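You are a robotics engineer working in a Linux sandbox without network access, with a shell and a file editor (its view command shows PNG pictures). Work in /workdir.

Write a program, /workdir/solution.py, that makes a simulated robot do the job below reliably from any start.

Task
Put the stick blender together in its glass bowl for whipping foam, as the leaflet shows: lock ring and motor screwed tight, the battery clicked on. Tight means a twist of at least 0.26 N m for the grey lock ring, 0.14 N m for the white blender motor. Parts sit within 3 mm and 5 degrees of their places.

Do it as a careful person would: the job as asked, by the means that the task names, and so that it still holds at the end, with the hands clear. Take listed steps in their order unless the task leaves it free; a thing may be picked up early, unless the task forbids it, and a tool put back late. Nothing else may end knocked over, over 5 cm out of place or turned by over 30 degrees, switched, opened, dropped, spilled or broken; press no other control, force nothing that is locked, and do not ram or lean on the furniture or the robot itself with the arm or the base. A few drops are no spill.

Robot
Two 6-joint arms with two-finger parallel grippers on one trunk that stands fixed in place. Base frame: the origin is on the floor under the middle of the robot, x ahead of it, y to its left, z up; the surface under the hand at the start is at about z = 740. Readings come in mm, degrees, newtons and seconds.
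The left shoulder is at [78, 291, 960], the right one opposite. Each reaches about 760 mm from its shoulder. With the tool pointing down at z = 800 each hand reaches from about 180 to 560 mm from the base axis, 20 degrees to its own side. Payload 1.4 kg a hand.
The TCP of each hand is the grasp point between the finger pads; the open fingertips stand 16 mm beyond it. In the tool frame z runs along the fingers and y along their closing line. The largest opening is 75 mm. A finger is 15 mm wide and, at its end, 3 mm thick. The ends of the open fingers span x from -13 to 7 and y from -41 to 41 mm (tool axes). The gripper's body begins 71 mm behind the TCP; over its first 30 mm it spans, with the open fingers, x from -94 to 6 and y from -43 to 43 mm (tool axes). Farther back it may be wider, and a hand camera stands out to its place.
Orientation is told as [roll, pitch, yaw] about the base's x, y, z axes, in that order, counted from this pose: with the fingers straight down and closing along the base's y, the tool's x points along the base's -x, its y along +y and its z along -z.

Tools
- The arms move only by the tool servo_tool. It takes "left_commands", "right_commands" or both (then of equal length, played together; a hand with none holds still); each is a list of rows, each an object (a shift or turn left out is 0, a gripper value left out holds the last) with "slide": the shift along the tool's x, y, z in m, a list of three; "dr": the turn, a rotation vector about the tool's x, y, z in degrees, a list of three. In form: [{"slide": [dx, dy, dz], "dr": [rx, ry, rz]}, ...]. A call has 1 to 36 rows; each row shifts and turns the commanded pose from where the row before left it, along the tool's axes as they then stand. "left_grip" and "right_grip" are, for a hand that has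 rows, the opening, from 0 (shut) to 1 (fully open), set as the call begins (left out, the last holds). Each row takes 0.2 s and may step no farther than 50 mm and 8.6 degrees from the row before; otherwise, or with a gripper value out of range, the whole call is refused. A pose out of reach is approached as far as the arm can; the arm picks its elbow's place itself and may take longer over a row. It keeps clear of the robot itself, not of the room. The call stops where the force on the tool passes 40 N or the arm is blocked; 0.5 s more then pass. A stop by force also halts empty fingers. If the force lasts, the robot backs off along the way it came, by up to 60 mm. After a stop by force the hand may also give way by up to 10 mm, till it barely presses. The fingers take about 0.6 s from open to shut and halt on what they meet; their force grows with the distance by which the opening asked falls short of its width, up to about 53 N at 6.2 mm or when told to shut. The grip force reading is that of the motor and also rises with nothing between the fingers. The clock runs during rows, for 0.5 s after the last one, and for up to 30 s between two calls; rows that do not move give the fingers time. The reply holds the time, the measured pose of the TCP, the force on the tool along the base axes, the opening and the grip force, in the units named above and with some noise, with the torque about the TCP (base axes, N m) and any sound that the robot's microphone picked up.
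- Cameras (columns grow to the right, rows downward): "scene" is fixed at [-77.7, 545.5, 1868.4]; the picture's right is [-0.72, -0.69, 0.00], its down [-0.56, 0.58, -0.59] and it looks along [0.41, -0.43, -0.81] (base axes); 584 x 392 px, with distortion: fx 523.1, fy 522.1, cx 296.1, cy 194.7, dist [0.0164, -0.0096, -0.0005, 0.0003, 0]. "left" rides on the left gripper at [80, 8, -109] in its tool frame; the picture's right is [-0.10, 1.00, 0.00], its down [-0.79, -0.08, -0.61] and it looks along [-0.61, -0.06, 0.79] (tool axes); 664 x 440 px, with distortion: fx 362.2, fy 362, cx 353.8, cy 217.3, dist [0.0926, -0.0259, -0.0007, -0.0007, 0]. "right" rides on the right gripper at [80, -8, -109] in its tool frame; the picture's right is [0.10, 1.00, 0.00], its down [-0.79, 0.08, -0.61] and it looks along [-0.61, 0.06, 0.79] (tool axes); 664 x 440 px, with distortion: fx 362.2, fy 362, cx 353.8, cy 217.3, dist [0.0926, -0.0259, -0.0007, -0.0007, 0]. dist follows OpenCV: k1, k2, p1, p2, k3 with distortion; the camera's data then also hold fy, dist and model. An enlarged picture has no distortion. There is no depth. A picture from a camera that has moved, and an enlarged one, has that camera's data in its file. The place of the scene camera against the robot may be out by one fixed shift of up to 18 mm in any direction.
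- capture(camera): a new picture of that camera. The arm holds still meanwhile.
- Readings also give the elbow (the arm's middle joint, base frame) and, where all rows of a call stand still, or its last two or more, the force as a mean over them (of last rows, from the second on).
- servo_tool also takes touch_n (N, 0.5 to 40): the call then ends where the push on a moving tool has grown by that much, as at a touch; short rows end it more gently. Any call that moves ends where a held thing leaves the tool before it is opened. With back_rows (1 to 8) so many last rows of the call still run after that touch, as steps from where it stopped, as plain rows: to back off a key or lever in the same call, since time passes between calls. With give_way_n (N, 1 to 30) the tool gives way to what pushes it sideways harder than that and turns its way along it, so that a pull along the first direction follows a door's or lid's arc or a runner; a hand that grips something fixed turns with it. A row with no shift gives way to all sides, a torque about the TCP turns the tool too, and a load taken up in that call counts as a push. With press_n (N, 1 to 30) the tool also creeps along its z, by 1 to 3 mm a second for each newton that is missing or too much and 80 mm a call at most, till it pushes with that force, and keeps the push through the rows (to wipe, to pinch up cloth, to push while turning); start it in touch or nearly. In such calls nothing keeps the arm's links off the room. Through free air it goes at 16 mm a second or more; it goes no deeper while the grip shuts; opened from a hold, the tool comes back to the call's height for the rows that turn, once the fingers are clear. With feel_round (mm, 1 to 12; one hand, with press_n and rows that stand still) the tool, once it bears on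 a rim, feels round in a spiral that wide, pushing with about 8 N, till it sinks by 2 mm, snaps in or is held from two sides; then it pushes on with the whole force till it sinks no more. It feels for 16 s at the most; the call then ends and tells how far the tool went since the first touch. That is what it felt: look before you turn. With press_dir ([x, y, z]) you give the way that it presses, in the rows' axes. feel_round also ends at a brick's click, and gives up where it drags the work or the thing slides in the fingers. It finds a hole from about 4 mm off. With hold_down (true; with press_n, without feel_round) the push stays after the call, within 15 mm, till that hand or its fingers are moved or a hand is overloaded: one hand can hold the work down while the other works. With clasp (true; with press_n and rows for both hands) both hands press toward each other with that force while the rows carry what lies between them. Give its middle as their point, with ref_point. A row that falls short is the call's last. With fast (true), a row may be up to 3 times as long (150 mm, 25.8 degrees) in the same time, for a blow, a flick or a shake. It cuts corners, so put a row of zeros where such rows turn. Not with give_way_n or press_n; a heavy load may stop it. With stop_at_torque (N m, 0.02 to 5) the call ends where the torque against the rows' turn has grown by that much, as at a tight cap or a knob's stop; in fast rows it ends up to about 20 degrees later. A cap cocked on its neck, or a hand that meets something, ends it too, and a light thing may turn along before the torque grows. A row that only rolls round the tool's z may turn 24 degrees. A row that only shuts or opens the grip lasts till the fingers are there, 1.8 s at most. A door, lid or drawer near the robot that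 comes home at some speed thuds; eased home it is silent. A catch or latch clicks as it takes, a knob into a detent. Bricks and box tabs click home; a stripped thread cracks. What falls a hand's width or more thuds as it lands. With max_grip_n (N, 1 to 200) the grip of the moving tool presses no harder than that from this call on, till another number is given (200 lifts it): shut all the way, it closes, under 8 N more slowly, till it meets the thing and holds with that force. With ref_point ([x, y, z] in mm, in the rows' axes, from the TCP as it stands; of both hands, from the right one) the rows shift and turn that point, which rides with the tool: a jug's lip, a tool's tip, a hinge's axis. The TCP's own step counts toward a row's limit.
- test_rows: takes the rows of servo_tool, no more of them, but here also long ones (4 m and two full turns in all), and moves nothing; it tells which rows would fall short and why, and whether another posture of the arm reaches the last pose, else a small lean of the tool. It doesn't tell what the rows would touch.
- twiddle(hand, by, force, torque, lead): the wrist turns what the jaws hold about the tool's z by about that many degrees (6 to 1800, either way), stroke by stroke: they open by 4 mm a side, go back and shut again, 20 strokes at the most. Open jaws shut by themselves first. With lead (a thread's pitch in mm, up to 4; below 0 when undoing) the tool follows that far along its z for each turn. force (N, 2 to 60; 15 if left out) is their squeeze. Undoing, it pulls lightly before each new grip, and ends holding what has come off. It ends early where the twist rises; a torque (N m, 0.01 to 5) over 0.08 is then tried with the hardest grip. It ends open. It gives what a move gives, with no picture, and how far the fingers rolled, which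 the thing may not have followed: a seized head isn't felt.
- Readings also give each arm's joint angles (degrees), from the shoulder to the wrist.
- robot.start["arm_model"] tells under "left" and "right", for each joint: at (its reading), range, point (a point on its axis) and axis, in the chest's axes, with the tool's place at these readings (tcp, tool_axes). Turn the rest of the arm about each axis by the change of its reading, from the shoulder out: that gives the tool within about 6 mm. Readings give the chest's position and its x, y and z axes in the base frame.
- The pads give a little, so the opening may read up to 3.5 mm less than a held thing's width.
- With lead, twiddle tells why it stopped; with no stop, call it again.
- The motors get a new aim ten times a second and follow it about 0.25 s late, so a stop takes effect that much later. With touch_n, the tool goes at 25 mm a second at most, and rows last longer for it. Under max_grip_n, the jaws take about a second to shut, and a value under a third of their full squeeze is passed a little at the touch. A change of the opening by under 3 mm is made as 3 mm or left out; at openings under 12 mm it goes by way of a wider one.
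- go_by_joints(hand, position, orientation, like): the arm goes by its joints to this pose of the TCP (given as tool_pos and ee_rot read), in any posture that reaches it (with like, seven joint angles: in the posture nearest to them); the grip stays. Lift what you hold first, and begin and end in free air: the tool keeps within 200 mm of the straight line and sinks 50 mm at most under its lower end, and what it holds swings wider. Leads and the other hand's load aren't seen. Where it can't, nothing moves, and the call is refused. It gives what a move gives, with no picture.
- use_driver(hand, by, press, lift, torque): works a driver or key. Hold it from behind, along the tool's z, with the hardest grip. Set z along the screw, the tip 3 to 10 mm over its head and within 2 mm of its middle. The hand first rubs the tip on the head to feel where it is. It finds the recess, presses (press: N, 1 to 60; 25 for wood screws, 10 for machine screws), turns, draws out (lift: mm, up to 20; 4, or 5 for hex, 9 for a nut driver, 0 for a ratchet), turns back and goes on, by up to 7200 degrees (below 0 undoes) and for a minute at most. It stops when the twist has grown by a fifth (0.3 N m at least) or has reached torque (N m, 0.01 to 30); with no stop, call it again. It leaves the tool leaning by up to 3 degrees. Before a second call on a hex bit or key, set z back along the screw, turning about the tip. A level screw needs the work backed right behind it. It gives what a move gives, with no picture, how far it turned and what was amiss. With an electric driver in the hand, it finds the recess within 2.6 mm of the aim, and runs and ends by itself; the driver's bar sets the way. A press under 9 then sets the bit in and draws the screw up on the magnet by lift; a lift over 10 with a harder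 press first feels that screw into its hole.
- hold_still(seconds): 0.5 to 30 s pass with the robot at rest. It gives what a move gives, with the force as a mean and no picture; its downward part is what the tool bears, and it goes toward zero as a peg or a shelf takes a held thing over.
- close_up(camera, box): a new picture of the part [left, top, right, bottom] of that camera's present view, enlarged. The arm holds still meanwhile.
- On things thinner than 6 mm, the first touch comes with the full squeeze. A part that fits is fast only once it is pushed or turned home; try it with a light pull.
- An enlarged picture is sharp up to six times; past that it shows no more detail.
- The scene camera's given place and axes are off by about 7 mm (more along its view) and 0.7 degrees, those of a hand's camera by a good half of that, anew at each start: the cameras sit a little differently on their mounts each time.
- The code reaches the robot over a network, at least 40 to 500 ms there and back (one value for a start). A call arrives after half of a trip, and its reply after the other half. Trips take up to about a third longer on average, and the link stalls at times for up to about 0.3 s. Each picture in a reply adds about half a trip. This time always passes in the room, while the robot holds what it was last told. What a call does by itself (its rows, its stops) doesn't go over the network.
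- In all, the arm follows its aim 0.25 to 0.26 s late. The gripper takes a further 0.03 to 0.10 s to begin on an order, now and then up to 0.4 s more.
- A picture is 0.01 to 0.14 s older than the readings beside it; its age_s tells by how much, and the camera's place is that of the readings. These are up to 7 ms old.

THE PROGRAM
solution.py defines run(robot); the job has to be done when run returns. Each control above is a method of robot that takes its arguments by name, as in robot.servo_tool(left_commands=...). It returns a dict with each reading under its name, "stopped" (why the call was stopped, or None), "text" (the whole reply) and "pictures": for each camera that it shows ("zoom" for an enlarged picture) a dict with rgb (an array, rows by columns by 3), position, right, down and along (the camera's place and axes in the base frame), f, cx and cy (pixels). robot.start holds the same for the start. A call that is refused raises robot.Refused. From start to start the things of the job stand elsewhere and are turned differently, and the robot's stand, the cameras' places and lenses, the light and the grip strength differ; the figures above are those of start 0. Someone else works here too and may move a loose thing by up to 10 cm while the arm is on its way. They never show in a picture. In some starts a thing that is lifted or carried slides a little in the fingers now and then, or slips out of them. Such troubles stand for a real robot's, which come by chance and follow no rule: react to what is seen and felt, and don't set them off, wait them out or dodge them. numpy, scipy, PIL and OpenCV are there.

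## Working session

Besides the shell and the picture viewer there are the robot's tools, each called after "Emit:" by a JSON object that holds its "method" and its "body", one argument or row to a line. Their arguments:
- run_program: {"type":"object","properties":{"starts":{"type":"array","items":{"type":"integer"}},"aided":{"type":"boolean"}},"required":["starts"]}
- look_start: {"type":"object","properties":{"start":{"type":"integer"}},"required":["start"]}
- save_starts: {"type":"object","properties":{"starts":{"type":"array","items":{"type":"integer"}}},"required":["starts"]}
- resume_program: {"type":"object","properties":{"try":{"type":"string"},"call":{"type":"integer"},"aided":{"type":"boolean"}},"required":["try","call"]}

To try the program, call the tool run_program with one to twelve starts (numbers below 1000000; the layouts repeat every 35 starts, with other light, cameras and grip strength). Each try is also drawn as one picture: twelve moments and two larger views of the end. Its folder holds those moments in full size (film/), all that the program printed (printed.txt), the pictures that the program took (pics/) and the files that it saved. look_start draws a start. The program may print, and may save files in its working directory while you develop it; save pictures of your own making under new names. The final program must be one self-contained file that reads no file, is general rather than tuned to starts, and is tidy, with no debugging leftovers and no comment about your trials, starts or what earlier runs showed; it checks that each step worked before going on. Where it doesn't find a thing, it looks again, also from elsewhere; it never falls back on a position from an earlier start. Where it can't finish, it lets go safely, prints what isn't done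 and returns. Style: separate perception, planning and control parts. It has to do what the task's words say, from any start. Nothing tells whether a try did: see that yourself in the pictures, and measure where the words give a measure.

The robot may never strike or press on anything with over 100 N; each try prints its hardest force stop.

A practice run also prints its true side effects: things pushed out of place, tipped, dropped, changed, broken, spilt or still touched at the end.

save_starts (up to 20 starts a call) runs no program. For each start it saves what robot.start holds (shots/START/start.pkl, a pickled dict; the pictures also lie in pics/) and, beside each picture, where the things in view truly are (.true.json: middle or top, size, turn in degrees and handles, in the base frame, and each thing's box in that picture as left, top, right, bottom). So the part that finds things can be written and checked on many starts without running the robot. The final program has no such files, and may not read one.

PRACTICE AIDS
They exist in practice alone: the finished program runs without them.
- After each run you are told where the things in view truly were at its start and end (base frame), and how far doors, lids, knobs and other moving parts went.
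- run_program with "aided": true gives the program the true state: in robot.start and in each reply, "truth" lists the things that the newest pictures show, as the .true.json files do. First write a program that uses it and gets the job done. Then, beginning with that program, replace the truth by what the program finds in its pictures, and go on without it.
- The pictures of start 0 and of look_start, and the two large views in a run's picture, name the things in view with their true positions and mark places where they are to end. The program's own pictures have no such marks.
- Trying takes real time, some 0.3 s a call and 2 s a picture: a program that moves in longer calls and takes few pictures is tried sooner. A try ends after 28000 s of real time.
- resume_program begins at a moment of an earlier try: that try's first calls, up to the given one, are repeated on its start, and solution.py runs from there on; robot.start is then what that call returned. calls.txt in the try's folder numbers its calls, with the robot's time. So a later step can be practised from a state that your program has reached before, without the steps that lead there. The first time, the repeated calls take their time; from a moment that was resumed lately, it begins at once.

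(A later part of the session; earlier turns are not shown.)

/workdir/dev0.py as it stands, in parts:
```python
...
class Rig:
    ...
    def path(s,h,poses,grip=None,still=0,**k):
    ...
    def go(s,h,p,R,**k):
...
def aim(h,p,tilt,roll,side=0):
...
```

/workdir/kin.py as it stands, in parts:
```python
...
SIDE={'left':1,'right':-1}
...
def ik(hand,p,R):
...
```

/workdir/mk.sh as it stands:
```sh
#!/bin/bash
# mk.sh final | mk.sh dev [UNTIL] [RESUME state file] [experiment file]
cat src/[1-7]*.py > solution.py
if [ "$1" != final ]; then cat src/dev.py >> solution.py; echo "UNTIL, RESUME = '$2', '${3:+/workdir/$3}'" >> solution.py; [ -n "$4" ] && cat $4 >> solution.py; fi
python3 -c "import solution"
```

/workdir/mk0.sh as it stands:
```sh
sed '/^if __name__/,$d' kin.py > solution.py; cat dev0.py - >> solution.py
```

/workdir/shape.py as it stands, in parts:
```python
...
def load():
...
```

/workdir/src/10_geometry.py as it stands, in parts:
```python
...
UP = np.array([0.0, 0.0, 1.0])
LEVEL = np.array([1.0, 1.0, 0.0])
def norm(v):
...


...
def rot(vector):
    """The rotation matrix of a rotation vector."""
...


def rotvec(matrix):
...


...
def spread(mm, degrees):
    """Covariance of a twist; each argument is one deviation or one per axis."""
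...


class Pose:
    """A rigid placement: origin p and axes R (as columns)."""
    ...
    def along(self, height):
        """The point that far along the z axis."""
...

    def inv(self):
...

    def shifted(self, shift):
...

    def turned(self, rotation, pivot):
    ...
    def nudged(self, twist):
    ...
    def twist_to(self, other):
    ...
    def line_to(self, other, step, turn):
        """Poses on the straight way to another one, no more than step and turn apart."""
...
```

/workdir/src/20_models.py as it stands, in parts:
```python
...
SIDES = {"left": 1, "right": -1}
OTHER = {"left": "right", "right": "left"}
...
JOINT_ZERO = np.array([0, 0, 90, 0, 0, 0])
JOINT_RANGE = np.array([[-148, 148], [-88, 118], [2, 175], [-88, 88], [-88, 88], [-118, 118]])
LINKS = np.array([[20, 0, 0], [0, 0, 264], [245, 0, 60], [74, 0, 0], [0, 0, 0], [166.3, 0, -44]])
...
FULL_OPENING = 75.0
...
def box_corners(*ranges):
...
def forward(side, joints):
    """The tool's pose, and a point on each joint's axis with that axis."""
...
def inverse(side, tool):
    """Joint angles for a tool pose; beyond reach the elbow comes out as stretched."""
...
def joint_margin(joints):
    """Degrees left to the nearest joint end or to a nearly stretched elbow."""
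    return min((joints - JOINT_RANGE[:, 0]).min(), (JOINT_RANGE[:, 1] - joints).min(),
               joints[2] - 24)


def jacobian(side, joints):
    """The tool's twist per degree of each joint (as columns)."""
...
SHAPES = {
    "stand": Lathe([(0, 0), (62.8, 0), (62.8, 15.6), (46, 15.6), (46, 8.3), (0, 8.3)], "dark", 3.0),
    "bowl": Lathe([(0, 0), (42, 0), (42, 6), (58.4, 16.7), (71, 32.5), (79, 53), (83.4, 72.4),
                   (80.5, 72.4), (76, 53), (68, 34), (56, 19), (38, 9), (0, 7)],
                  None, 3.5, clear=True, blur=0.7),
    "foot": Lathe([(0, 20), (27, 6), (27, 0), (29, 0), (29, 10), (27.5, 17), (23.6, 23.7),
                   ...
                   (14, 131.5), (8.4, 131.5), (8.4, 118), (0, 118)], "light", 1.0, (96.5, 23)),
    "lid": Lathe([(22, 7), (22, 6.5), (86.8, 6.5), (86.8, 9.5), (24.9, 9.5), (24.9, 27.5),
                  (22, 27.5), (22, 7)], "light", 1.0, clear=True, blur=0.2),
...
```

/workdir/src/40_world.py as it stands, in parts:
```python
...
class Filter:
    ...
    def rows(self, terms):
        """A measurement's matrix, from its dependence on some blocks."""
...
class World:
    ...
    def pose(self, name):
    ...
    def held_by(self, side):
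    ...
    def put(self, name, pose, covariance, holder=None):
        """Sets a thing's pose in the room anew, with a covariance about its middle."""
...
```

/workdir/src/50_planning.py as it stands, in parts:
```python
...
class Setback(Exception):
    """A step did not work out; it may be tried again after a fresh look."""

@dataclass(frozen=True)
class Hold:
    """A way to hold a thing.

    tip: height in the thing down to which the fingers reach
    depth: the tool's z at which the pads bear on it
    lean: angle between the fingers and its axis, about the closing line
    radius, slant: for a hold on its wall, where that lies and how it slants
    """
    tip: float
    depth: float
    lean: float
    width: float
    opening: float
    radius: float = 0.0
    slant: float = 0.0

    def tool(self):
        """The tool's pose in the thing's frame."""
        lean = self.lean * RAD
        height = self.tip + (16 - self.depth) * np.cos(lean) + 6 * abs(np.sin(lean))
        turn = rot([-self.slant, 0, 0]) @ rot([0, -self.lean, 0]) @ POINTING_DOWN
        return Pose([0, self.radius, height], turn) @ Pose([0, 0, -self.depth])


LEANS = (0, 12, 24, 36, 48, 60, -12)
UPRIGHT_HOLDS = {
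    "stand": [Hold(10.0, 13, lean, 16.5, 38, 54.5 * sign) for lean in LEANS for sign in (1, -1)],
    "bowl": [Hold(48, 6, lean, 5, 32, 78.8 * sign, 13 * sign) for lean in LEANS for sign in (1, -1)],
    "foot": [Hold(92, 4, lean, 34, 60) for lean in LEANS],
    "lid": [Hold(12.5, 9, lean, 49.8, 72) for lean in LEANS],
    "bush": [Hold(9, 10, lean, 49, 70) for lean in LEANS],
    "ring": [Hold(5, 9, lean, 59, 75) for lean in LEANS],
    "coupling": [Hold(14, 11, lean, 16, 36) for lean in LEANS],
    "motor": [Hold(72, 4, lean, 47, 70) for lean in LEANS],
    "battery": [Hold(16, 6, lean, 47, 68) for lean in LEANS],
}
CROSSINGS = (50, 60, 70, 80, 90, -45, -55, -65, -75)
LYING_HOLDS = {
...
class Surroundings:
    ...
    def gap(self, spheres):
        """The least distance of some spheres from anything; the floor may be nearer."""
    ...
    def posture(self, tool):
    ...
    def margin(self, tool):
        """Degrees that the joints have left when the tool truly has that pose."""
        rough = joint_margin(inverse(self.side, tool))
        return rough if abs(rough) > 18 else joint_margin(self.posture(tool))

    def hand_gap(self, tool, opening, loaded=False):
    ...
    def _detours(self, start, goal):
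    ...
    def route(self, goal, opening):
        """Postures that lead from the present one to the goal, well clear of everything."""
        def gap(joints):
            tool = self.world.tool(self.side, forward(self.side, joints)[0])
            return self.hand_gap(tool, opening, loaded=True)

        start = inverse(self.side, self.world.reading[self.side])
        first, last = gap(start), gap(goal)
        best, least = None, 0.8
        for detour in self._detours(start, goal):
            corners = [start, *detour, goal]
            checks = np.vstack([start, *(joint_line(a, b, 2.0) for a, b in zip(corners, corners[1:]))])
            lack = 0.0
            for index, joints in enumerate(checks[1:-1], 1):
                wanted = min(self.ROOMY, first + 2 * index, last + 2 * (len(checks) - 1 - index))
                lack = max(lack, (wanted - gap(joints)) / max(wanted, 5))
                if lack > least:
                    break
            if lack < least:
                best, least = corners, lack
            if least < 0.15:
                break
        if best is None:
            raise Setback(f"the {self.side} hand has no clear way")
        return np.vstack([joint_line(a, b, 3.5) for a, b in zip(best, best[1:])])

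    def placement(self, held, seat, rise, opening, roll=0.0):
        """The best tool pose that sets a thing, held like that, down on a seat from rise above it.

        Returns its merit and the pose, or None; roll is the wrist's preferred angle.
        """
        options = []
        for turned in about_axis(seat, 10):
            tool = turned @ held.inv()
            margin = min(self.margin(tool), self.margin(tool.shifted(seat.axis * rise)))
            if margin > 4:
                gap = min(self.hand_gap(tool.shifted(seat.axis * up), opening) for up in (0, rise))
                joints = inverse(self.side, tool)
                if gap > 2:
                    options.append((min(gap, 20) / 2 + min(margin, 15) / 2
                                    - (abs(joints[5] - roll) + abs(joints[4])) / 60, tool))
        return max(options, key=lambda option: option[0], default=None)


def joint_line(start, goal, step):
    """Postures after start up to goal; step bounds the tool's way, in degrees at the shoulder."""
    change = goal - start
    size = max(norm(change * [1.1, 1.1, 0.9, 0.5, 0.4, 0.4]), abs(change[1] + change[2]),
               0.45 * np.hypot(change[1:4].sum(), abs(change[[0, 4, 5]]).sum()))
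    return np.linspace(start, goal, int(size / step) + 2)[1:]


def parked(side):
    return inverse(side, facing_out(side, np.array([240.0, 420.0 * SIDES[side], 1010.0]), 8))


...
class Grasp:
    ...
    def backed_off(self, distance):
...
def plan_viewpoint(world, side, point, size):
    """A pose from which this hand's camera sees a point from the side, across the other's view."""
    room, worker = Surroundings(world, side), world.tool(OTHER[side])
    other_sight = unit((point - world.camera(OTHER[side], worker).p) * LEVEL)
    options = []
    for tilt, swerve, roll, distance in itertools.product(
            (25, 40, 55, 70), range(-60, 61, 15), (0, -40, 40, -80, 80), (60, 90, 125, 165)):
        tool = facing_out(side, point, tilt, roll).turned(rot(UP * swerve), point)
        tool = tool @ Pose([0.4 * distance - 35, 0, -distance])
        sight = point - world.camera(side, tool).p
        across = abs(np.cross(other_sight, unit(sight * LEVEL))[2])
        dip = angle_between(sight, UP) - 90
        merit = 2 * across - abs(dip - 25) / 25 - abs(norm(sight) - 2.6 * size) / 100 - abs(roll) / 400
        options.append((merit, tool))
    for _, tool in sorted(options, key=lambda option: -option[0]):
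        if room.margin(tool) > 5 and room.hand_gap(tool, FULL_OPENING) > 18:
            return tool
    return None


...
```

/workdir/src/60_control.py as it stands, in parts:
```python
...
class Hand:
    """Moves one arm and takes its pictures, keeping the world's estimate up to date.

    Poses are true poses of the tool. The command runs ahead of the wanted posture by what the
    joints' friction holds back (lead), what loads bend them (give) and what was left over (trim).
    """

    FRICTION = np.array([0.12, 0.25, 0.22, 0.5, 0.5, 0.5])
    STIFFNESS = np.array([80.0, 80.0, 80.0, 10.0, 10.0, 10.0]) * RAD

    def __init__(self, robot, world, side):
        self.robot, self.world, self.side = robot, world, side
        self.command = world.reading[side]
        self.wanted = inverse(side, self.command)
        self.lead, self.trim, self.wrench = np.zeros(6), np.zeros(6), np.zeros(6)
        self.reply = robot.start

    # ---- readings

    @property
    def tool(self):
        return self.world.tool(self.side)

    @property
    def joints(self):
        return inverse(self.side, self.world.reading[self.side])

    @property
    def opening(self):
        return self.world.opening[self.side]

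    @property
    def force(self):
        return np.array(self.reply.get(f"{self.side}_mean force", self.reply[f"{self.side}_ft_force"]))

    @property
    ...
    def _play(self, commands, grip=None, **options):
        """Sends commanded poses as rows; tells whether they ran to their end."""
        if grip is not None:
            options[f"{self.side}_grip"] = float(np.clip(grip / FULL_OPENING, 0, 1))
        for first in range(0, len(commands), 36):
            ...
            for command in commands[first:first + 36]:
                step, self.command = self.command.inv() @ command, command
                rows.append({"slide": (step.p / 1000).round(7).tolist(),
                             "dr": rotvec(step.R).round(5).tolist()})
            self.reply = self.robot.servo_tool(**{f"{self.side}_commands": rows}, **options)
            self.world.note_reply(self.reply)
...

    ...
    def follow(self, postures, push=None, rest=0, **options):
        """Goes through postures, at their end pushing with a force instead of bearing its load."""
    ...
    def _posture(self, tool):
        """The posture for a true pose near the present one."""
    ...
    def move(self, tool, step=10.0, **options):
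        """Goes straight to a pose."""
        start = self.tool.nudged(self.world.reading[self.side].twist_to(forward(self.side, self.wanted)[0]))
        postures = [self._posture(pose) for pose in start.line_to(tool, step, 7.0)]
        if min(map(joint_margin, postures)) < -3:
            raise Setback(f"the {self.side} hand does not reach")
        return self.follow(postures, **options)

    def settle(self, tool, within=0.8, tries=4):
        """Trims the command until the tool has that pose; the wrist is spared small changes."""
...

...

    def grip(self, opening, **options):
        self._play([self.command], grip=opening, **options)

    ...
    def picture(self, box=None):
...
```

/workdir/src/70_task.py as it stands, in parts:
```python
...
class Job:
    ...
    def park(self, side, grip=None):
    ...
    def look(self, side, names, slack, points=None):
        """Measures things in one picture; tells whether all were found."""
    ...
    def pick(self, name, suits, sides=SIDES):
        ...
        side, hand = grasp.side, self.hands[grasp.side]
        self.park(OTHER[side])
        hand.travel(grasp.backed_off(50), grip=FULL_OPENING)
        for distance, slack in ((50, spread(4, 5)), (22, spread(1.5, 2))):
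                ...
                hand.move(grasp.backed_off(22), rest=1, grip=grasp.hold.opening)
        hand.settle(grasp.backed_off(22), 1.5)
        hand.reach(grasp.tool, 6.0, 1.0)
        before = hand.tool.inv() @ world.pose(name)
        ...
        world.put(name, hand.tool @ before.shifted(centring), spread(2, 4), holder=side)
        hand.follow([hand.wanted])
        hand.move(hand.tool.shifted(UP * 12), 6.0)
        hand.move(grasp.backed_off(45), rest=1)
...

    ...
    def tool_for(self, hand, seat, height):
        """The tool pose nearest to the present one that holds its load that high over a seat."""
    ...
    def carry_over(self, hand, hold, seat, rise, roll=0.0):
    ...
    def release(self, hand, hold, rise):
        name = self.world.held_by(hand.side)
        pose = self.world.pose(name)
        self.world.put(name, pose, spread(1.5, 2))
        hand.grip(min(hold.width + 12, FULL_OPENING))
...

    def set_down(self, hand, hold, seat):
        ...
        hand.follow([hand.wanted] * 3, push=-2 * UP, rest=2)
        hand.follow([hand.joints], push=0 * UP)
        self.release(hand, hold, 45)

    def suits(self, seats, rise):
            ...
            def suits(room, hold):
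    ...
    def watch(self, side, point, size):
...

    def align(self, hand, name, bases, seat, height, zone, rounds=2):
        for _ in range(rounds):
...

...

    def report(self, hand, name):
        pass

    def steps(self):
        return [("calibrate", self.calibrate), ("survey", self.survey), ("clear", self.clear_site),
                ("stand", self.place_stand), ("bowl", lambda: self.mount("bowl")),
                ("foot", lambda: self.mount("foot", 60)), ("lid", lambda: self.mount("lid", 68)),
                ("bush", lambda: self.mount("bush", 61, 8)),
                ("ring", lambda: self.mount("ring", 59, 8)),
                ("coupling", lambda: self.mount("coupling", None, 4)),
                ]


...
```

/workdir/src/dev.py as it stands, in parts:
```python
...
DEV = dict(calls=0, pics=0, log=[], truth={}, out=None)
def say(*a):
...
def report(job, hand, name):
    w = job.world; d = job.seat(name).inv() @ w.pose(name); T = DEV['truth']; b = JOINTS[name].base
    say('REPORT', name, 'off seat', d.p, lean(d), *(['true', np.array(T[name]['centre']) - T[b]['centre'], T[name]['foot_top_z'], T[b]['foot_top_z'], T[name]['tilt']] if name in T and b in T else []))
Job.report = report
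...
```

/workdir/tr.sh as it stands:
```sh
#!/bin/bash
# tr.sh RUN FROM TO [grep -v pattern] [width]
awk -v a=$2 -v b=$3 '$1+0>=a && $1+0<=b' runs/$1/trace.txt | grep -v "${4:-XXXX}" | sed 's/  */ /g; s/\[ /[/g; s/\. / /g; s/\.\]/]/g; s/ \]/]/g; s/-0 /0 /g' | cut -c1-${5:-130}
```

```bash
cd /workdir
./mk0.sh <<'E'
def run(robot):
    g=Rig(robot); L=[]
    for h in SIDE:
        p=np.array([240,420*SIDE[h],1000.]); g.go(h,p,aim(h,p,5,0))
    for h,roll in (('left',-40),('right',0)):
        p=np.array([280,-40,910.]); R=aim(h,p,3,roll); g.go(h,p+[0,0,50],R); g.go(h,p,R,still=2)
        def rec(tag): L.append((h,tag,g.pose(h)[0]-g.cmd[h][0],ik(h,*g.cmd[h])-ik(h,*g.pose(h))))
        def line(a,b,n,**k): g.path(h,[(p+Z*z,R) for z in np.linspace(a,b,n+1)[1:]],**k)
        for tag,d,n,k in (('6/2',6,2,{}),('6/12',6,12,{}),('20/4',20,4,{}),('20/20',20,20,{}),('touch',6,2,dict(touch_n=15))):
            for i in range(6):
                line(0,d,3); line(d,0,n,**k); rec(tag)
        line(0,15,3)
        for z in range(14,-1,-1): line(z+1,z,1); rec('step')
        for i in range(6):
            g.path(h,[(p+Z*z,R) for z in (3,-3,2.5,-2.5,2,-2,1.5,-1.5,1,-1,.7,-.7,.4,-.4,.2,-.2,0)]); rec('dither')
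        for i in range(6):
            g.path(h,[(p+Z*z,R) for z in (.1,-.1)*10+(0,)]); rec('tiny')
        p=np.array([240,420*SIDE[h],1000.]); g.go(h,p,aim(h,p,5,0))
    pickle.dump(L,open('L.pkl','wb'))
E
cat > t_f2.py <<'E'
import pickle,sys,numpy as np
np.set_printoptions(precision=1,suppress=True,linewidth=200,sign=' ',floatmode='fixed')
Ls=[pickle.load(open(r+'/L.pkl','rb')) for r in sys.argv[1:]]
for tag in dict.fromkeys(e[1] for e in Ls[0]):
    print('%7s'%tag,end=' ')
    for L in Ls:
        for h,s in(('left',1),('right',-1)):
            u=np.array([220,-40-300*s]); u=u/np.linalg.norm(u); M=np.array([[*u,0],[-u[1],u[0],0],[0,0,1]])
            X=np.array([M@e[2] for e in L if e[:2]==(h,tag)])[1:]; print(X.mean(0),X.std(0,ddof=1)[:2],end=' | ')
    print()
E
```

```text
(no output)
```

Emit:
{"method": "run_program", "body": {
  "starts": [2,14],
  "aided": true
}}

```text
start 2: the program ran to its end; ended at 354 s after 184 calls; force stops 0; side effects: none; picture: runs/014_start2/film.png
truly, at the start (base frame, mm): bowl stand middle [631.0, -27.0, 756.0], turned 81.0 degrees; small glass bowl middle [620.0, 151.0, 784.0], turned 98.0 degrees; white blender foot middle [327.0, -42.0, 763.0], turned -114.0 degrees; clear splash lid middle [620.0, -218.0, 762.0], turned -87.0 degrees; teal shaft bush middle [460.0, 145.0, 757.0], turned -87.0 degrees; black drive coupling middle [472.0, -250.0, 760.0], turned 17.0 degrees; grey lock ring middle [383.0, 238.0, 754.0], turned 167.0 degrees; white blender motor middle [442.0, -112.0, 772.0], turned 39.0 degrees; teal battery pack middle [418.0, -199.0, 767.0], turned 75.0 degrees; green parts board middle [566.0, -25.0, 744.0], turned -87.0 degrees
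truly, at the end (base frame, mm): bowl stand middle [631.0, -27.0, 756.0], turned 81.0 degrees; small glass bowl middle [620.0, 151.0, 784.0], turned 98.0 degrees; white blender foot middle [327.0, -42.0, 763.0], turned -114.0 degrees; clear splash lid middle [620.0, -218.0, 762.0], turned -87.0 degrees; teal shaft bush middle [460.0, 145.0, 757.0], turned -87.0 degrees; black drive coupling middle [472.0, -250.0, 760.0], turned 17.0 degrees; grey lock ring middle [383.0, 238.0, 754.0], turned 167.0 degrees; white blender motor middle [442.0, -112.0, 772.0], turned 39.0 degrees; teal battery pack middle [418.0, -199.0, 767.0], turned 75.0 degrees; teal t-shirt middle [560.0, 543.0, 772.0], its own corners (two of the hem, then the upper outer ends) [[565.0, 464.0, 741.0], [557.0, 536.0, 741.0], [659.0, 593.0, 741.0], [484.0, 488.0, 741.0]], the middle of its top edge [583.0, 627.0, 745.0], 20% lying open

start 14: the program ran to its end; ended at 349 s after 184 calls; force stops 0; side effects: none; picture: runs/014_start14/film.png
truly, at the start (base frame, mm): bowl stand middle [584.0, 67.0, 756.0], turned 57.0 degrees; small glass bowl middle [575.0, 265.0, 784.0], turned -90.0 degrees; white blender foot middle [300.0, -68.0, 763.0], turned -52.0 degrees; clear splash lid middle [575.0, -125.0, 762.0], turned -90.0 degrees; teal shaft bush middle [420.0, 283.0, 757.0], turned 48.0 degrees; black drive coupling middle [461.0, -160.0, 760.0], turned -60.0 degrees; grey lock ring middle [420.0, 392.0, 755.0], turned -60.0 degrees; white blender motor middle [314.0, 29.0, 764.0], turned -123.0 degrees; teal battery pack middle [433.0, -105.0, 769.0], turned -90.0 degrees; green parts board middle [530.0, 70.0, 744.0], turned -90.0 degrees
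truly, at the end (base frame, mm): bowl stand middle [584.0, 67.0, 756.0], turned 57.0 degrees; small glass bowl middle [575.0, 265.0, 784.0], turned -90.0 degrees; white blender foot middle [300.0, -68.0, 763.0], turned -52.0 degrees; clear splash lid middle [575.0, -125.0, 762.0], turned -90.0 degrees; teal shaft bush middle [420.0, 283.0, 757.0], turned 48.0 degrees; black drive coupling middle [461.0, -160.0, 760.0], turned -60.0 degrees; grey lock ring middle [420.0, 392.0, 755.0], turned -60.0 degrees; white blender motor middle [314.0, 29.0, 764.0], turned -123.0 degrees; teal battery pack middle [433.0, -105.0, 769.0], turned -90.0 degrees; teal t-shirt middle [510.0, 643.0, 772.0], its own corners (two of the hem, then the upper outer ends) [[515.0, 564.0, 741.0], [507.0, 636.0, 741.0], [609.0, 693.0, 741.0], [434.0, 588.0, 741.0]], the middle of its top edge [533.0, 727.0, 745.0], 20% lying open
```

```bash
cd /workdir && python3 t_f2.py runs/014*
```

```text
    6/2 [-0.7 -1.1  1.6] [ 0.6  0.1] | [-1.7  0.8  0.9] [ 0.4  0.2] | [-0.1 -1.0  2.3] [ 0.3  0.2] | [-2.0  1.3  1.2] [ 0.8  0.3] | 
   6/12 [ 1.6 -1.2  2.1] [ 0.5  0.1] | [-0.4  1.1  1.5] [ 0.4  0.5] | [ 1.6 -1.1  1.8] [ 0.6  0.2] | [-0.4  0.8  2.1] [ 0.6  0.3] | 
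   20/4 [ 1.4 -0.5  2.1] [ 0.8  0.4] | [-1.8  1.1  2.3] [ 0.7  0.4] | [ 1.7 -0.4  2.2] [ 0.9  0.6] | [-1.7  0.9  2.9] [ 0.8  0.3] | 
  20/20 [ 6.6  0.3  3.6] [ 1.7  0.3] | [-6.2  0.8  2.0] [ 1.3  0.4] | [ 6.8  0.7  3.7] [ 1.8  0.3] | [-6.2  0.6  2.7] [ 1.8  0.3] | 
  touch [ 8.4  0.5  3.6] [ 0.5  0.2] | [-8.7  0.8  1.8] [ 0.6  0.3] | [ 8.8  0.7  3.2] [ 0.9  0.7] | [-9.2  0.7  2.0] [ 0.7  0.4] | 
   step [ 9.6  0.9  3.2] [ 0.4  0.3] | [-9.0  0.7  1.1] [ 0.3  0.3] | [ 10.0   1.0   3.1] [ 0.6  0.2] | [-9.7  0.7  1.6] [ 0.9  0.3] | 
 dither [ 10.5   0.6   1.9] [ 0.5  0.4] | [-9.0  0.8  0.6] [ 0.5  0.3] | [ 10.8   0.4   1.4] [ 0.8  0.2] | [-8.4  0.5  1.0] [ 0.4  0.1] | 
   tiny [ 10.6   0.1   1.4] [ 0.7  0.2] | [-8.9  0.9  0.7] [ 0.4  0.3] | [ 11.3   0.3   1.6] [ 0.9  0.2] | [-8.6  0.5  0.8] [ 0.3  0.4] | 
```

```bash
cd /workdir; sed -n 12p runs/014_start2/calls.txt | cut -c1-300
cat > ed.py <<'E'
import glob
def sub(old,new,count=1):
    hits=[f for f in sorted(glob.glob('/workdir/src/*.py')) if old in open(f).read()]
    assert len(hits)==1,(hits,old[:80]); s=open(hits[0]).read(); assert count==0 or s.count(old)==count,(s.count(old),old[:80])
    open(hits[0],'w').write(s.replace(old,new))
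def between(a,b,new):
    hits=[f for f in sorted(glob.glob('/workdir/src/[0-9]*.py')) if a in open(f).read()]
    assert len(hits)==1,(hits,a); s=open(hits[0]).read(); assert s.count(a)==1,a; i=s.index(a); j=s.index(b,i+1) if b else len(s)
    open(hits[0],'w').write(s[:i]+new+s[j:])
E
python3 - <<'E'
from ed import *
sub('''                step, self.command = self.command.inv() @ command, command
                rows.append({"slide": (step.p / 1000).round(7).tolist(),
                             "dr": rotvec(step.R).round(5).tolist()})
''','''                step = self.command.inv() @ command
                slide, turn = step.p.round(1), rotvec(step.R).round(1)
                self.command = self.command @ Pose(slide, rot(turn))
                rows.append({"slide": (slide / 1000).tolist(), "dr": turn.tolist()})
''')
sub("[80.0, 80.0, 80.0, 10.0, 10.0, 10.0]","[170.0, 170.0, 170.0, 10.0, 10.0, 10.0]")
sub("[0.12, 0.25, 0.22, 0.5, 0.5, 0.5]","[0.03, 0.28, 0.1, 0.5, 0.55, 0.55]")
between("    def settle(self","    def grip(self",'''    def settle(self, tool, within, tries=4):
        """Comes down on a pose again and again, trimming the command by what it misses."""
        for _ in range(tries):
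            miss = self.tool.twist_to(self.aim)
            motion, change = jacobian(self.side, self.joints), self.wanted - self.joints
            change[3:] *= abs(change[3:]) > 0.7
            change[:3] = np.linalg.solve(motion[:3, :3], miss[:3] - motion[:3, 3:] @ change[3:])
            self.trim += np.clip(change, -2, 2) * np.interp(norm(miss[:3]), [0.5, 3], [0.4, 0.85])
            miss = self.tool.twist_to(tool)
            if norm(miss[:3] * [1, 1, 0.5]) < within and norm(miss[3:]) < 1.5:
                return
            self.peck(tool)

    def peck(self, tool, depth=0.0, **options):
        """Rises a little over a pose and comes down on it, or that far beyond."""
        heights = [4.0, *np.linspace(4.0, -depth, int((4 + depth) / 2.5) + 2)]
        return self.follow([self._posture(tool.shifted(UP * height)) for height in heights], **options)

    def reach(self, tool, within, step=10.0):
        self.move(tool, step)
        self.settle(tool, within)

    def relax(self):
        """Stops pushing, and stays where it is."""
        self.wanted, self.lead = self.joints, np.zeros(6)
        self.follow([self._posture(self.tool.shifted(UP))], push=np.zeros(3))

''')
sub('''        start = self.tool.nudged(self.world.reading[self.side].twist_to(forward(self.side, self.wanted)[0]))
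        postures = [self._posture(pose) for pose in start.line_to(tool, step, 7.0)]
        if min(map(joint_margin, postures)) < -3:
            raise Setback(f"the {self.side} hand does not reach")
''','''        postures = [self._posture(pose) for pose in self.aim.line_to(tool, step, 7.0)]
''')
sub('''    @property
    def joints(self):''','''    @property
    def aim(self):
        """The pose that the tool was last meant to take."""
        reading = self.world.reading[self.side]
        wanted = self.world.tool(self.side, forward(self.side, self.wanted)[0])
        return wanted.nudged(self.world.tool(self.side, reading).twist_to(self.tool))

    @property
    def joints(self):''')
sub("[[-148, 148], [-88, 118], [2, 175]","[[-148, 148], [-88, 118], [22, 175]")
sub('''    """Degrees left to the nearest joint end or to a nearly stretched elbow."""
    return min((joints - JOINT_RANGE[:, 0]).min(), (JOINT_RANGE[:, 1] - joints).min(),
               joints[2] - 24)''','''    """Degrees left to the nearest end of a joint's useful range."""
    return min((joints - JOINT_RANGE[:, 0]).min(), (JOINT_RANGE[:, 1] - joints).min())''')
sub('''        rough = joint_margin(inverse(self.side, tool))
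        return rough if abs(rough) > 18 else joint_margin(self.posture(tool))''','''        joints = inverse(self.side, tool)
        rough = joint_margin(joints)
        if rough < -12 or rough > 18 and joints[2] > 70:
            return rough
        return joint_margin(self.posture(tool))''')
sub('''(56, 19), (38, 9), (0, 7)],
                  None, 3.5, clear=True, blur=0.7)''','''(56, 19), (38, 7), (30, 5), (0, 5)],
                  None, 3.5, blur=0.5)''')
sub('"dark", 3.0)','"dark", 4.5)')
sub('''(22, 6.5), (86.8, 6.5)''','''(22, 6.5), (76, 6.5), (76, 0), (78.5, 0), (78.5, 6.5), (86.8, 6.5)''')
between("@dataclass(frozen=True)\nclass Joint",None,'''@dataclass(frozen=True)
class Gate:
    """A narrow place on a part's way down: what it passes there, its height over the seat then,
    and how far off the middle it may be."""
    guide: str
    height: float
    play: float


@dataclass(frozen=True)
class Joint:
    """How a part goes on its base: the height of its seat, the gates on the way there, and the
    height over the seat at which the fingers have to let it go."""
    base: str
    height: float
    gates: tuple
    stop: float = 0.0

    @property
    def rise(self):
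        return self.gates[0].height + 20


JOINTS = {
    "bowl": Joint("stand", 8.0, (Gate("stand", 7.5, 1.5),)),
    "foot": Joint("bowl", 5.0, (Gate("bowl", 62, 20), Gate("bowl", 1, 0.7))),
    "lid": Joint("bowl", 66.0, (Gate("foot", 64, 3.0), Gate("bowl", 6.5, 1.0))),
    "bush": Joint("lid", 13.8, (Gate("foot", 56.5, 2.0), Gate("foot", 43.5, 0.6),
                                Gate("lid", 14, 0.8)), stop=7.0),
    "ring": Joint("lid", 15.0, (Gate("foot", 55, 8.0), Gate("foot", 38.5, 2.0),
                                Gate("foot", 25.5, 0.7), Gate("lid", 16.5, 0.8)), stop=10.0),
    "coupling": Joint("foot", 118.0, (Gate("foot", 13.5, 0.6),), stop=4.0),
    "motor": Joint("foot", 118.5, (Gate("foot", 25, 4.0), Gate("foot", 13, 0.6)), stop=7.0),
    "battery": Joint("motor", 100.0, (Gate("motor", 7.5, 0.6),), stop=3.0),
}


''')
between("        start = inverse(self.side, self.world.reading[self.side])\n        first","    def placement",'''        start = inverse(self.side, self.world.reading[self.side])
        first, last = gap(start), gap(goal)
        best, least = None, np.inf
        for tried, detour in enumerate(self._detours(start, goal)):
            corners = [start, *detour, goal]
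            checks = np.vstack([joint_line(a, b, 2.0) for a, b in zip(corners, corners[1:])])
            lack = 0.0
            for joints in checks[:-1]:
                wanted = min(self.ROOMY, first + joint_distance(start, joints),
                             last + joint_distance(joints, goal))
                found = gap(joints)
                lack = max(lack, (wanted - found) / max(wanted, 10))
                if found < min(wanted - 3, 3) or lack > least:
                    break
            else:
                best, least = corners, lack
            if least < 0.15 + 0.03 * tried:
                break
        if best is None:
            raise Setback(f"the {self.side} hand has no clear way")
        return np.vstack([joint_line(a, b, 3.5) for a, b in zip(best, best[1:])])

''')
between("def joint_line","def parked",'''def joint_distance(start, goal):
    """How far the hand goes between two postures, as degrees at the shoulder."""
    change = goal - start
    return max(norm(change * [1.1, 1.1, 0.9, 0.5, 0.4, 0.4]), abs(change[1] + change[2]),
               0.45 * np.hypot(change[1:4].sum(), abs(change[[0, 4, 5]]).sum()))


def joint_line(start, goal, step):
    """Postures after start up to goal, no more than a step apart."""
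    return np.linspace(start, goal, int(joint_distance(start, goal) / step) + 2)[1:]


''')
sub("merit = 2 * across - abs(dip - 25) / 25 - abs(norm(sight) - 2.6 * size) / 100 - abs(roll) / 400","""merit = (2 * across - abs(dip - 25) / 25 - abs(norm(sight) - 2.6 * size) / 100
                 - abs(roll) / 400 - abs(swerve) / 80)""")
sub("room.hand_gap(tool, FULL_OPENING) > 18","room.hand_gap(tool, FULL_OPENING) > 25")
sub('''        hand.settle(grasp.backed_off(22), 1.5)
        hand.reach(grasp.tool, 6.0, 1.0)''','''        hand.reach(grasp.backed_off(16), 1.5)
        hand.reach(grasp.tool, 1.5, 6.0)''')
sub("        hand.follow([hand.wanted])\n        hand.move(hand.tool.shifted(UP * 12), 6.0)","        hand.move(hand.aim.shifted(UP * 12), 6.0)")
sub('''        hand.follow([hand.joints], push=0 * UP)
        self.release(hand, hold, 45)''','''        self.release(hand, hold, 45)''')
sub('''        pose = self.world.pose(name)
        self.world.put(name, pose, spread(1.5, 2))''','''        hand.relax()
        self.world.put(name, self.world.pose(name), spread(1.5, 2))''')
between("    def align(self","    def report(",'''    def gate_axis(self, name, gate):
        """The seat, moved sideways to where the gate's guide stands at the gate's height."""
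        seat, guide = self.seat(name), self.world.pose(gate.guide)
        level = seat.p[2] + gate.height
        return Pose(guide.along(level - guide.p[2]) - UP * gate.height)

    def look_at_gate(self, hand, name, gate, sides):
        size = max(SHAPES[name].radius, 84 if gate.guide == "bowl" else 25)
        level = self.world.pose(name).p[2]
        zone = self.seat(name).p * LEVEL + UP * level + box_corners((-size, size), (-size, size), (-30, 30)) * 0.75
        names = [name] if name == "lid" and gate.guide == "bowl" else [name, gate.guide]
        if name == "foot":
            zone = None
        for side in sides:
            self.look(side, names, spread(1.5, 2), zone)

    def height_over_seat(self, name):
        return self.world.pose(name).p[2] - self.seat(name).p[2]

    def pass_gate(self, hand, name, gate):
        depth = min(4.0, gate.height - JOINTS[name].stop)
        for _ in range(6):
            hand.move(self.tool_for(hand, self.gate_axis(name, gate), gate.height + 4), 4.0)
            if gate.play > 5:
                return
            self.look_at_gate(hand, name, gate, SIDES)
            above = self.tool_for(hand, self.gate_axis(name, gate), gate.height + 3)
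            hand.settle(above, gate.play, 6)
            hand.peck(above, 3 + depth, rest=2)
            self.look_at_gate(hand, name, gate, [OTHER[hand.side]])
            self.report(hand, name)
            if depth < 3 or self.height_over_seat(name) < gate.height - 1.5:
                return
        raise Setback(f"the {name} does not go in")

    def mount(self, name, sides=SIDES, roll=0.0):
        joint = JOINTS[name]
        goal = self.seat(name).shifted(UP * joint.stop)
        hand, hold = self.pick(name, self.suits([goal], joint.rise - joint.stop), sides)
        self.carry_over(hand, hold, goal, joint.rise - joint.stop, roll)
        size = 95 if "bowl" in (name, joint.base) else 65
        self.watch(OTHER[hand.side], self.seat(name).along(np.mean([g.height for g in joint.gates])), size)
        self.look_at_gate(hand, name, joint.gates[0], SIDES)
        for gate in joint.gates:
            self.pass_gate(hand, name, gate)
        hand.move(self.tool_for(hand, self.gate_axis(name, gate), joint.stop), 2.0, push=-2 * UP, rest=2)
        self.look_at_gate(hand, name, gate, [OTHER[hand.side]])
        self.report(hand, name)
        self.hand, self.hold = hand, hold

    def let_go(self, name):
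        hand = self.hand
        self.release(hand, self.hold, 30 if name in ("foot", "bowl") else JOINTS[name].rise)
        self.world.put(name, self.seat(name), spread(1.5, 1.5))
        self.look_at_gate(hand, name, JOINTS[name].gates[-1], SIDES)
        self.report(hand, name)

''')
between("    def steps(self","\n\ndef run",'''    def steps(self):
        steps = [("calibrate", self.calibrate), ("survey", self.survey), ("clear", self.clear_site),
                 ("stand", self.place_stand)]
        for name in JOINTS:
            steps += [(name, lambda n=name: self.mount(n, roll=-80 * (n in ("ring", "motor")))),
                      (name + "2", lambda n=name: self.let_go(n))]
        return steps
''')
sub('''"ring": [Hold(5, 9, lean, 59, 75) for lean in LEANS]''','''"ring": [Hold(5, 9, lean, 59, 75) for lean in LEANS[:1]]''')
sub('''"motor": [Hold(72, 4, lean, 47, 70) for lean in LEANS]''','''"motor": [Hold(72, 4, lean, 47, 70) for lean in LEANS[:1]]''')
sub('''        self.park(OTHER[side])
        hand.travel''','''        self.park(OTHER[side])
        hand.travel''')
E
./mk.sh dev ring2
```

```text
12 17.9 s servo_tool
```

Emit:
{"method": "run_program", "body": {
  "starts": [7,19,8],
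  "aided": true
}}

```text
start 7: the program ran to its end; ended at 268 s after 108 calls; force stops 0; side effects: none; picture: runs/015_start7/film.png
truly, at the start (base frame, mm): bowl stand middle [594.0, -128.0, 756.0], turned -3.0 degrees; small glass bowl middle [609.0, 78.0, 784.0], turned -90.0 degrees; white blender foot middle [428.0, -85.0, 814.0], turned 122.0 degrees; clear splash lid middle [607.0, -312.0, 762.0], turned -90.0 degrees; teal shaft bush middle [441.0, 34.0, 757.0], turned 21.0 degrees; black drive coupling middle [491.0, -326.0, 760.0], turned -50.0 degrees; grey lock ring middle [432.0, 137.0, 758.0], turned 162.0 degrees; white blender motor middle [468.0, -178.0, 772.0], turned -76.0 degrees; teal battery pack middle [434.0, -293.0, 769.0], turned 88.0 degrees; green parts board middle [563.0, -116.0, 744.0], turned -90.0 degrees
truly, at the end (base frame, mm): bowl stand middle [280.0, -40.0, 748.0], turned 137.0 degrees; small glass bowl middle [280.0, -39.0, 785.0], turned -162.0 degrees; white blender foot middle [383.0, -84.0, 809.0], turned 120.0 degrees; clear splash lid middle [607.0, -312.0, 762.0], turned -90.0 degrees; teal shaft bush middle [441.0, 34.0, 757.0], turned 21.0 degrees; black drive coupling middle [491.0, -326.0, 760.0], turned -50.0 degrees; grey lock ring middle [432.0, 137.0, 758.0], turned 162.0 degrees; white blender motor middle [318.0, -398.0, 794.0], turned -112.0 degrees; teal battery pack middle [434.0, -293.0, 769.0], turned 88.0 degrees; green parts board middle [563.0, -116.0, 744.0], turned -90.0 degrees; teal t-shirt middle [561.0, 443.0, 772.0], its own corners (two of the hem, then the upper outer ends) [[565.0, 364.0, 741.0], [557.0, 436.0, 741.0], [659.0, 492.0, 741.0],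 [484.0, 388.0, 741.0]], the middle of its top edge [584.0, 527.0, 745.0], 20% lying open; foam whipper leaflet middle [827.0, -134.0, 873.0], turned -91.0 degrees
calibrate 0; survey 10; clear 28; stand 47; bowl 66; bowl2 91; foot 96; EXC Setback('the foot slipped out of the hand')

start 19: the program ran to its end; ended at 447 s after 256 calls; force stops 0; side effects: whip ring is still touched; picture: runs/015_start19/film.png
truly, at the start (base frame, mm): bowl stand middle [600.0, -46.0, 756.0], turned 160.0 degrees; small glass bowl middle [587.0, 134.0, 784.0], turned -91.0 degrees; white blender foot middle [450.0, 21.0, 814.0], turned -74.0 degrees; clear splash lid middle [569.0, -251.0, 762.0], turned -90.0 degrees; teal shaft bush middle [439.0, 123.0, 757.0], turned -161.0 degrees; black drive coupling middle [461.0, -47.0, 760.0], turned -162.0 degrees; grey lock ring middle [389.0, 226.0, 757.0], turned 135.0 degrees; white blender motor middle [263.0, -124.0, 764.0], turned -19.0 degrees; teal battery pack middle [369.0, -291.0, 767.0], turned 76.0 degrees; green parts board middle [523.0, -56.0, 744.0], turned -90.0 degrees; teal t-shirt middle [511.0, 493.0, 772.0], its own corners (two of the hem, then the upper outer ends) [[515.0, 414.0, 741.0], [507.0, 486.0, 741.0], [609.0, 543.0, 741.0], [434.0, 438.0, 741.0]], the middle of its top edge [533.0, 577.0, 745.0], 20% lying open
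truly, at the end (base frame, mm): bowl stand middle [291.0, -42.0, 748.0], turned -163.0 degrees; small glass bowl middle [291.0, -41.0, 785.0], turned -138.0 degrees; white blender foot middle [292.0, -41.0, 819.0], turned -123.0 degrees; clear splash lid middle [292.0, -41.0, 828.0], turned -158.0 degrees; teal shaft bush middle [292.0, -41.0, 837.0], turned 101.0 degrees; black drive coupling middle [461.0, -47.0, 760.0], turned -162.0 degrees; grey lock ring middle [292.0, -41.0, 848.0], turned -163.0 degrees; white blender motor middle [317.0, -436.0, 794.0], turned 123.0 degrees; teal battery pack middle [369.0, -291.0, 767.0], turned 76.0 degrees; green parts board middle [523.0, -56.0, 744.0], turned -90.0 degrees
calibrate 0; survey 10; clear 28; stand 50; bowl 71; bowl2 96; foot 101; foot2 126; lid 131; lid2 167; bush 172; bush2 212; ring 217; ring2 256;

start 8: the program ran to its end; ended at 138 s after 59 calls; force stops 0; side effects: none; picture: runs/015_start8/film.png
truly, at the start (base frame, mm): bowl stand middle [644.0, -80.0, 756.0], turned -146.0 degrees; small glass bowl middle [630.0, 116.0, 784.0], turned -94.0 degrees; white blender foot middle [500.0, -96.0, 814.0], turned 168.0 degrees; clear splash lid middle [604.0, -273.0, 762.0], turned -94.0 degrees; teal shaft bush middle [442.0, 103.0, 757.0], turned 89.0 degrees; black drive coupling middle [459.0, -324.0, 760.0], turned -94.0 degrees; grey lock ring middle [482.0, 226.0, 758.0], turned -58.0 degrees; white blender motor middle [400.0, -104.0, 764.0], turned -172.0 degrees; teal battery pack middle [431.0, -241.0, 769.0], turned 136.0 degrees; green parts board middle [572.0, -76.0, 744.0], turned -94.0 degrees
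truly, at the end (base frame, mm): bowl stand middle [647.0, -80.0, 756.0], turned -142.0 degrees; small glass bowl middle [630.0, 116.0, 784.0], turned -94.0 degrees; white blender foot middle [500.0, -96.0, 814.0], turned 168.0 degrees; clear splash lid middle [604.0, -273.0, 762.0], turned -94.0 degrees; teal shaft bush middle [442.0, 103.0, 757.0], turned 89.0 degrees; black drive coupling middle [459.0, -324.0, 760.0], turned -94.0 degrees; grey lock ring middle [482.0, 226.0, 758.0], turned -58.0 degrees; white blender motor middle [337.0, -397.0, 794.0], turned -118.0 degrees; teal battery pack middle [431.0, -241.0, 769.0], turned 136.0 degrees; green parts board middle [572.0, -76.0, 744.0], turned -94.0 degrees; foam whipper leaflet middle [852.0, -27.0, 873.0], turned -90.0 degrees; teal t-shirt middle [561.0, 493.0, 772.0], its own corners (two of the hem, then the upper outer ends) [[565.0, 414.0, 741.0], [557.0, 486.0, 741.0], [659.0, 542.0, 741.0], [484.0, 438.0, 741.0]], the middle of its top edge [584.0, 577.0, 745.0], 20% lying open
calibrate 0; survey 10; clear 28; stand 47; EXC Setback('the stand slipped out of the hand')
```

```bash
cd /workdir; for r in runs/015*; do echo $r; grep -h "REPORT\|>>\|FAIL" $r/trace.txt | sed 's/  */ /g; s/\[ /[/g; s/REPORT //; s/off seat //; s/\.0,/,/g; s/\.0]/]/g' | cut -c1-90; done
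```

```text
runs/015_start19
94 bowl [-0.8 -1.5 4.4] [0.9 1.3] true [2. 0. 43.] [753, 828] [740, 756] 1
96 bowl [-0.4 1.8 -3.2] [1.5 1.5] true [0. 1. 37.] [748, 821] [740, 756] 0
101 bowl [-0. -0.5 -1.2] [0.4 1.6] true [0. 1. 37.] [748, 821] [740, 756] 0
124 foot [-1.1 0.9 0.3] [0.7 0.3] true [-1. 0. 34.] [753, 886] [748, 821] 0
126 foot [-0.9 1.3 0.2] [0.8 0.3] true [-1. 0. 34.] [753, 886] [748, 821] 0
131 foot [-0.7 1.8 -0.2] [0.5 -0.4] true [-2. 0. 34.] [753, 885] [748, 821] 0
159 see l foot FAIL 0.28/0.60 moved [0. 0. 0.] 0.0 err [3.9 -0.3 1.2] tilt 0.4/0
159 lid [0.5 1.6 59.8] [1.4 -0.1] true [-1. 1. 102.] [871, 902] [748, 821] 1
165 lid [0.1 0.3 2.5] [1. -0.2] true [0. -1. 44.] [815, 844] [748, 821] 0
167 lid [0.2 0.2 0.9] [0.7 -0.2] true [0. -1. 43.] [814, 842] [748, 821] 0
172 lid [0.1 0.1 1.3] [0.6 -0.4] true [0. -1. 43.] [814, 842] [748, 821] 0
193 bush [-1.4 2.3 50.9] [0.2 0.2] true [-3. 2. 60.] [879, 898] [814, 842] 1
204 bush [-0.3 0.2 40.9] [-0. 0.2] true [-2. 0. 51.] [870, 889] [814, 842] 1
210 bush [-2.4 0.2 9.5] [-0.2 1.1] true [1. 0. 17.] [835, 855] [814, 842] 2
212 bush [-2.2 0.1 7.3] [-0.3 1.1] true [0. 1. 14.] [832, 852] [814, 842] 2
217 bush [-0.8 0.1 0. ] [-0.2 0. ] true [0. 0. 9.] [828, 846] [814, 842] 0
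237 see r foot FAIL 0.66/0.08 moved [0. 0. 0.] 0.0 err [2.2 -1.1 0.6] tilt 0.2/0
240 ring [-5.5 1.7 36.2] [-0.1 0.2] true [0. 0. 46.] [864, 884] [814, 842] 0
248 ring [-4.1 3.1 23.1] [0.4 0.3] true [0. 1. 33.] [851, 871] [814, 842] 0
254 ring [1.3 -0.9 14.1] [0.4 0.1] true [1. 0. 26.] [844, 864] [814, 842] 0
256 ring [1.1 0.5 8. ] [0.7 -0. ] true [0. 0. 20.] [837, 858] [814, 842] 1
runs/015_start7
89 bowl [0.6 3. 5.4] [1. -0.2] true [1. 1. 40.] [750, 827] [740, 756] 1
91 bowl [1.3 4. 0.8] [1.5 -0.1] true [1. 1. 37.] [748, 822] [740, 756] 0
96 bowl [1.9 -0.7 -2.2] [0.6 -0.5] true [0. 1. 37.] [748, 821] [740, 756] 0
108 >> servo_tool stopped in row 4 (right hand): the held thing left the tool; the command
runs/015_start8
12 see l board FAIL 0.28/0.75 moved [0. 0. 0.] 0.0
18 see l board FAIL 0.28/0.44 moved [0. 0. 0.] 0.0
59 >> servo_tool stopped in row 5 (right hand): the held thing left the tool; the commande
```

```bash
cd /workdir; cat > x1.py <<'E'
def tell(job,side,m=''):
    job.hands[side].picture(); say('TRUE',m,' '.join('%s %s y%d t%d;'%(n[:3],np.array(t['centre']).astype(int)-[290,-40,0],t['yaw'],t['tilt']) for n,t in DEV['truth'].items() if norm(np.array(t['centre'][:2])-job.site[:2])<60))
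def stroke(job,hand,axis,by,push,step=6,**k):
    t=hand.aim; n=int(abs(by)/step)+1
    return hand.follow([hand._posture(t.turned(rot(-UP*by*(i+1)/n),axis)) for i in range(n)],push=-push*UP,rest=2,**k)
def experiment(job):
    hand=job.hand; o=OTHER[hand.side]; w=job.world; ax=w.pose('ring').p
    tell(job,o,hand.joints)
    hand.follow([hand.wanted]*2,push=-8*UP,rest=2)
    for k in range(4):
        for i in range(4):
            ok=stroke(job,hand,ax,40,8,stop_at_torque=.45); tell(job,o,round(hand.joints[5]))
            if not ok: break
        if not ok: break
        hand.relax()
        if w.held_by(hand.side): w.put('ring',w.pose('ring'),spread(1,1))
        hand.grip(75); stroke(job,hand,ax,-160,0,8); hand.grip(0); hand.follow([hand.wanted]*2,push=-8*UP,rest=2)
E
./mk.sh dev ring2 runs/015_start19/state_ring2.pkl x1.py
```

```text
(no output)
```

Emit:
{"method": "resume_program", "body": {
  "try": "015_start19",
  "call": 256,
  "aided": true
}}

```text
start 19: the program ran to its end; ended at 450 s after 4 calls; force stops 0; side effects: whip ring is still touched; picture: runs/016_start19/film.png
truly, at the start (base frame, mm): bowl stand middle [600.0, -46.0, 756.0], turned 160.0 degrees; small glass bowl middle [587.0, 134.0, 784.0], turned -91.0 degrees; white blender foot middle [450.0, 21.0, 814.0], turned -74.0 degrees; clear splash lid middle [569.0, -251.0, 762.0], turned -90.0 degrees; teal shaft bush middle [439.0, 123.0, 757.0], turned -161.0 degrees; black drive coupling middle [461.0, -47.0, 760.0], turned -162.0 degrees; grey lock ring middle [389.0, 226.0, 757.0], turned 135.0 degrees; white blender motor middle [263.0, -124.0, 764.0], turned -19.0 degrees; teal battery pack middle [369.0, -291.0, 767.0], turned 76.0 degrees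; green parts board middle [523.0, -56.0, 744.0], turned -90.0 degrees; teal t-shirt middle [511.0, 493.0, 772.0], its own corners (two of the hem, then the upper outer ends) [[515.0, 414.0, 741.0], [507.0, 486.0, 741.0], [609.0, 543.0, 741.0], [434.0, 438.0, 741.0]], the middle of its top edge [533.0, 577.0, 745.0], 20% lying open
truly, at the end (base frame, mm): bowl stand middle [291.0, -42.0, 748.0], turned -163.0 degrees; small glass bowl middle [291.0, -41.0, 785.0], turned -138.0 degrees; white blender foot middle [292.0, -41.0, 819.0], turned -123.0 degrees; clear splash lid middle [292.0, -41.0, 828.0], turned -159.0 degrees; teal shaft bush middle [292.0, -41.0, 837.0], turned 100.0 degrees; black drive coupling middle [461.0, -47.0, 760.0], turned -162.0 degrees; grey lock ring middle [292.0, -41.0, 846.0], turned 164.0 degrees; white blender motor middle [317.0, -436.0, 794.0], turned 123.0 degrees; teal battery pack middle [369.0, -291.0, 767.0], turned 76.0 degrees; green parts board middle [523.0, -56.0, 744.0], turned -90.0 degrees
ring2 256;
```

```bash
cd /workdir; ./tr.sh $(ls runs | tail -1) 0 999 XX 260 | sed 's/miss \[[^]]*\]//; s/experiment.//; s/\[[0-9 -]*\] y/y/1;s/\[[0-9 -]*\] y/y/1;s/\[[0-9 -]*\] y/y/1'
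```

```text
256 STEP ring2
257 TRUE [-50.8 36.2 83.9 58.7 0.6 -78.5] sta y-163 t0; bow y-138 t0; foo y-123 t0; lid [2 -1 828] y-158 t0; bus [2 -1 837] y101 t0; rin [2 -1 848] y-163 t1;
258 l run.4 [295 -40 856]  F [0 1 13] Mz 0.00 w 57.9
259 >> servo_tool None | left hand out of reach, approached as far as the arm can: row 7 (row 7: the arm would meet the other arm; short by 1.0 mm and 6.0 degrees)
259 l stroke 9 [294 -41 856]  F [-2 2 9] Mz 0.03 w 57.9
260 TRUE -47 sta y-163 t0; bow y-138 t0; foo y-123 t0; lid [2 -1 828] y-159 t0; bus [2 -1 837] y100 t0; rin [2 -1 846] y164 t0;
```

```bash
cd /workdir; sed -i "s/    job.hands\[side\].picture(); say/    job.hands[side].robot.capture(camera='scene'); T=DEV['truth']; job.hand.picture(); DEV['truth']={**T,**DEV['truth']}; say/; s/^    tell(job,o,hand.joints)/    job.park(o)/" x1.py; ./mk.sh dev ring2 runs/015_start19/state_ring2.pkl x1.py; tail -16 solution.py | head -9
```

```text
    job.hands[side].robot.capture(camera='scene'); T=DEV['truth']; job.hand.picture(); DEV['truth']={**T,**DEV['truth']}; say('TRUE',m,' '.join('%s %s y%d t%d;'%(n[:3],np.array(t['centre']).astype(int)-[290,-40,0],t['yaw'],t['tilt']) for n,t in DEV['truth'].items() if norm(np.array(t['centre'][:2])-job.site[:2])<60))
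def stroke(job,hand,axis,by,push,step=6,**k):
    t=hand.aim; n=int(abs(by)/step)+1
    return hand.follow([hand._posture(t.turned(rot(-UP*by*(i+1)/n),axis)) for i in range(n)],push=-push*UP,rest=2,**k)
def experiment(job):
    hand=job.hand; o=OTHER[hand.side]; w=job.world; ax=w.pose('ring').p
    job.park(o)
    hand.follow([hand.wanted]*2,push=-8*UP,rest=2)
    for k in range(4):
```

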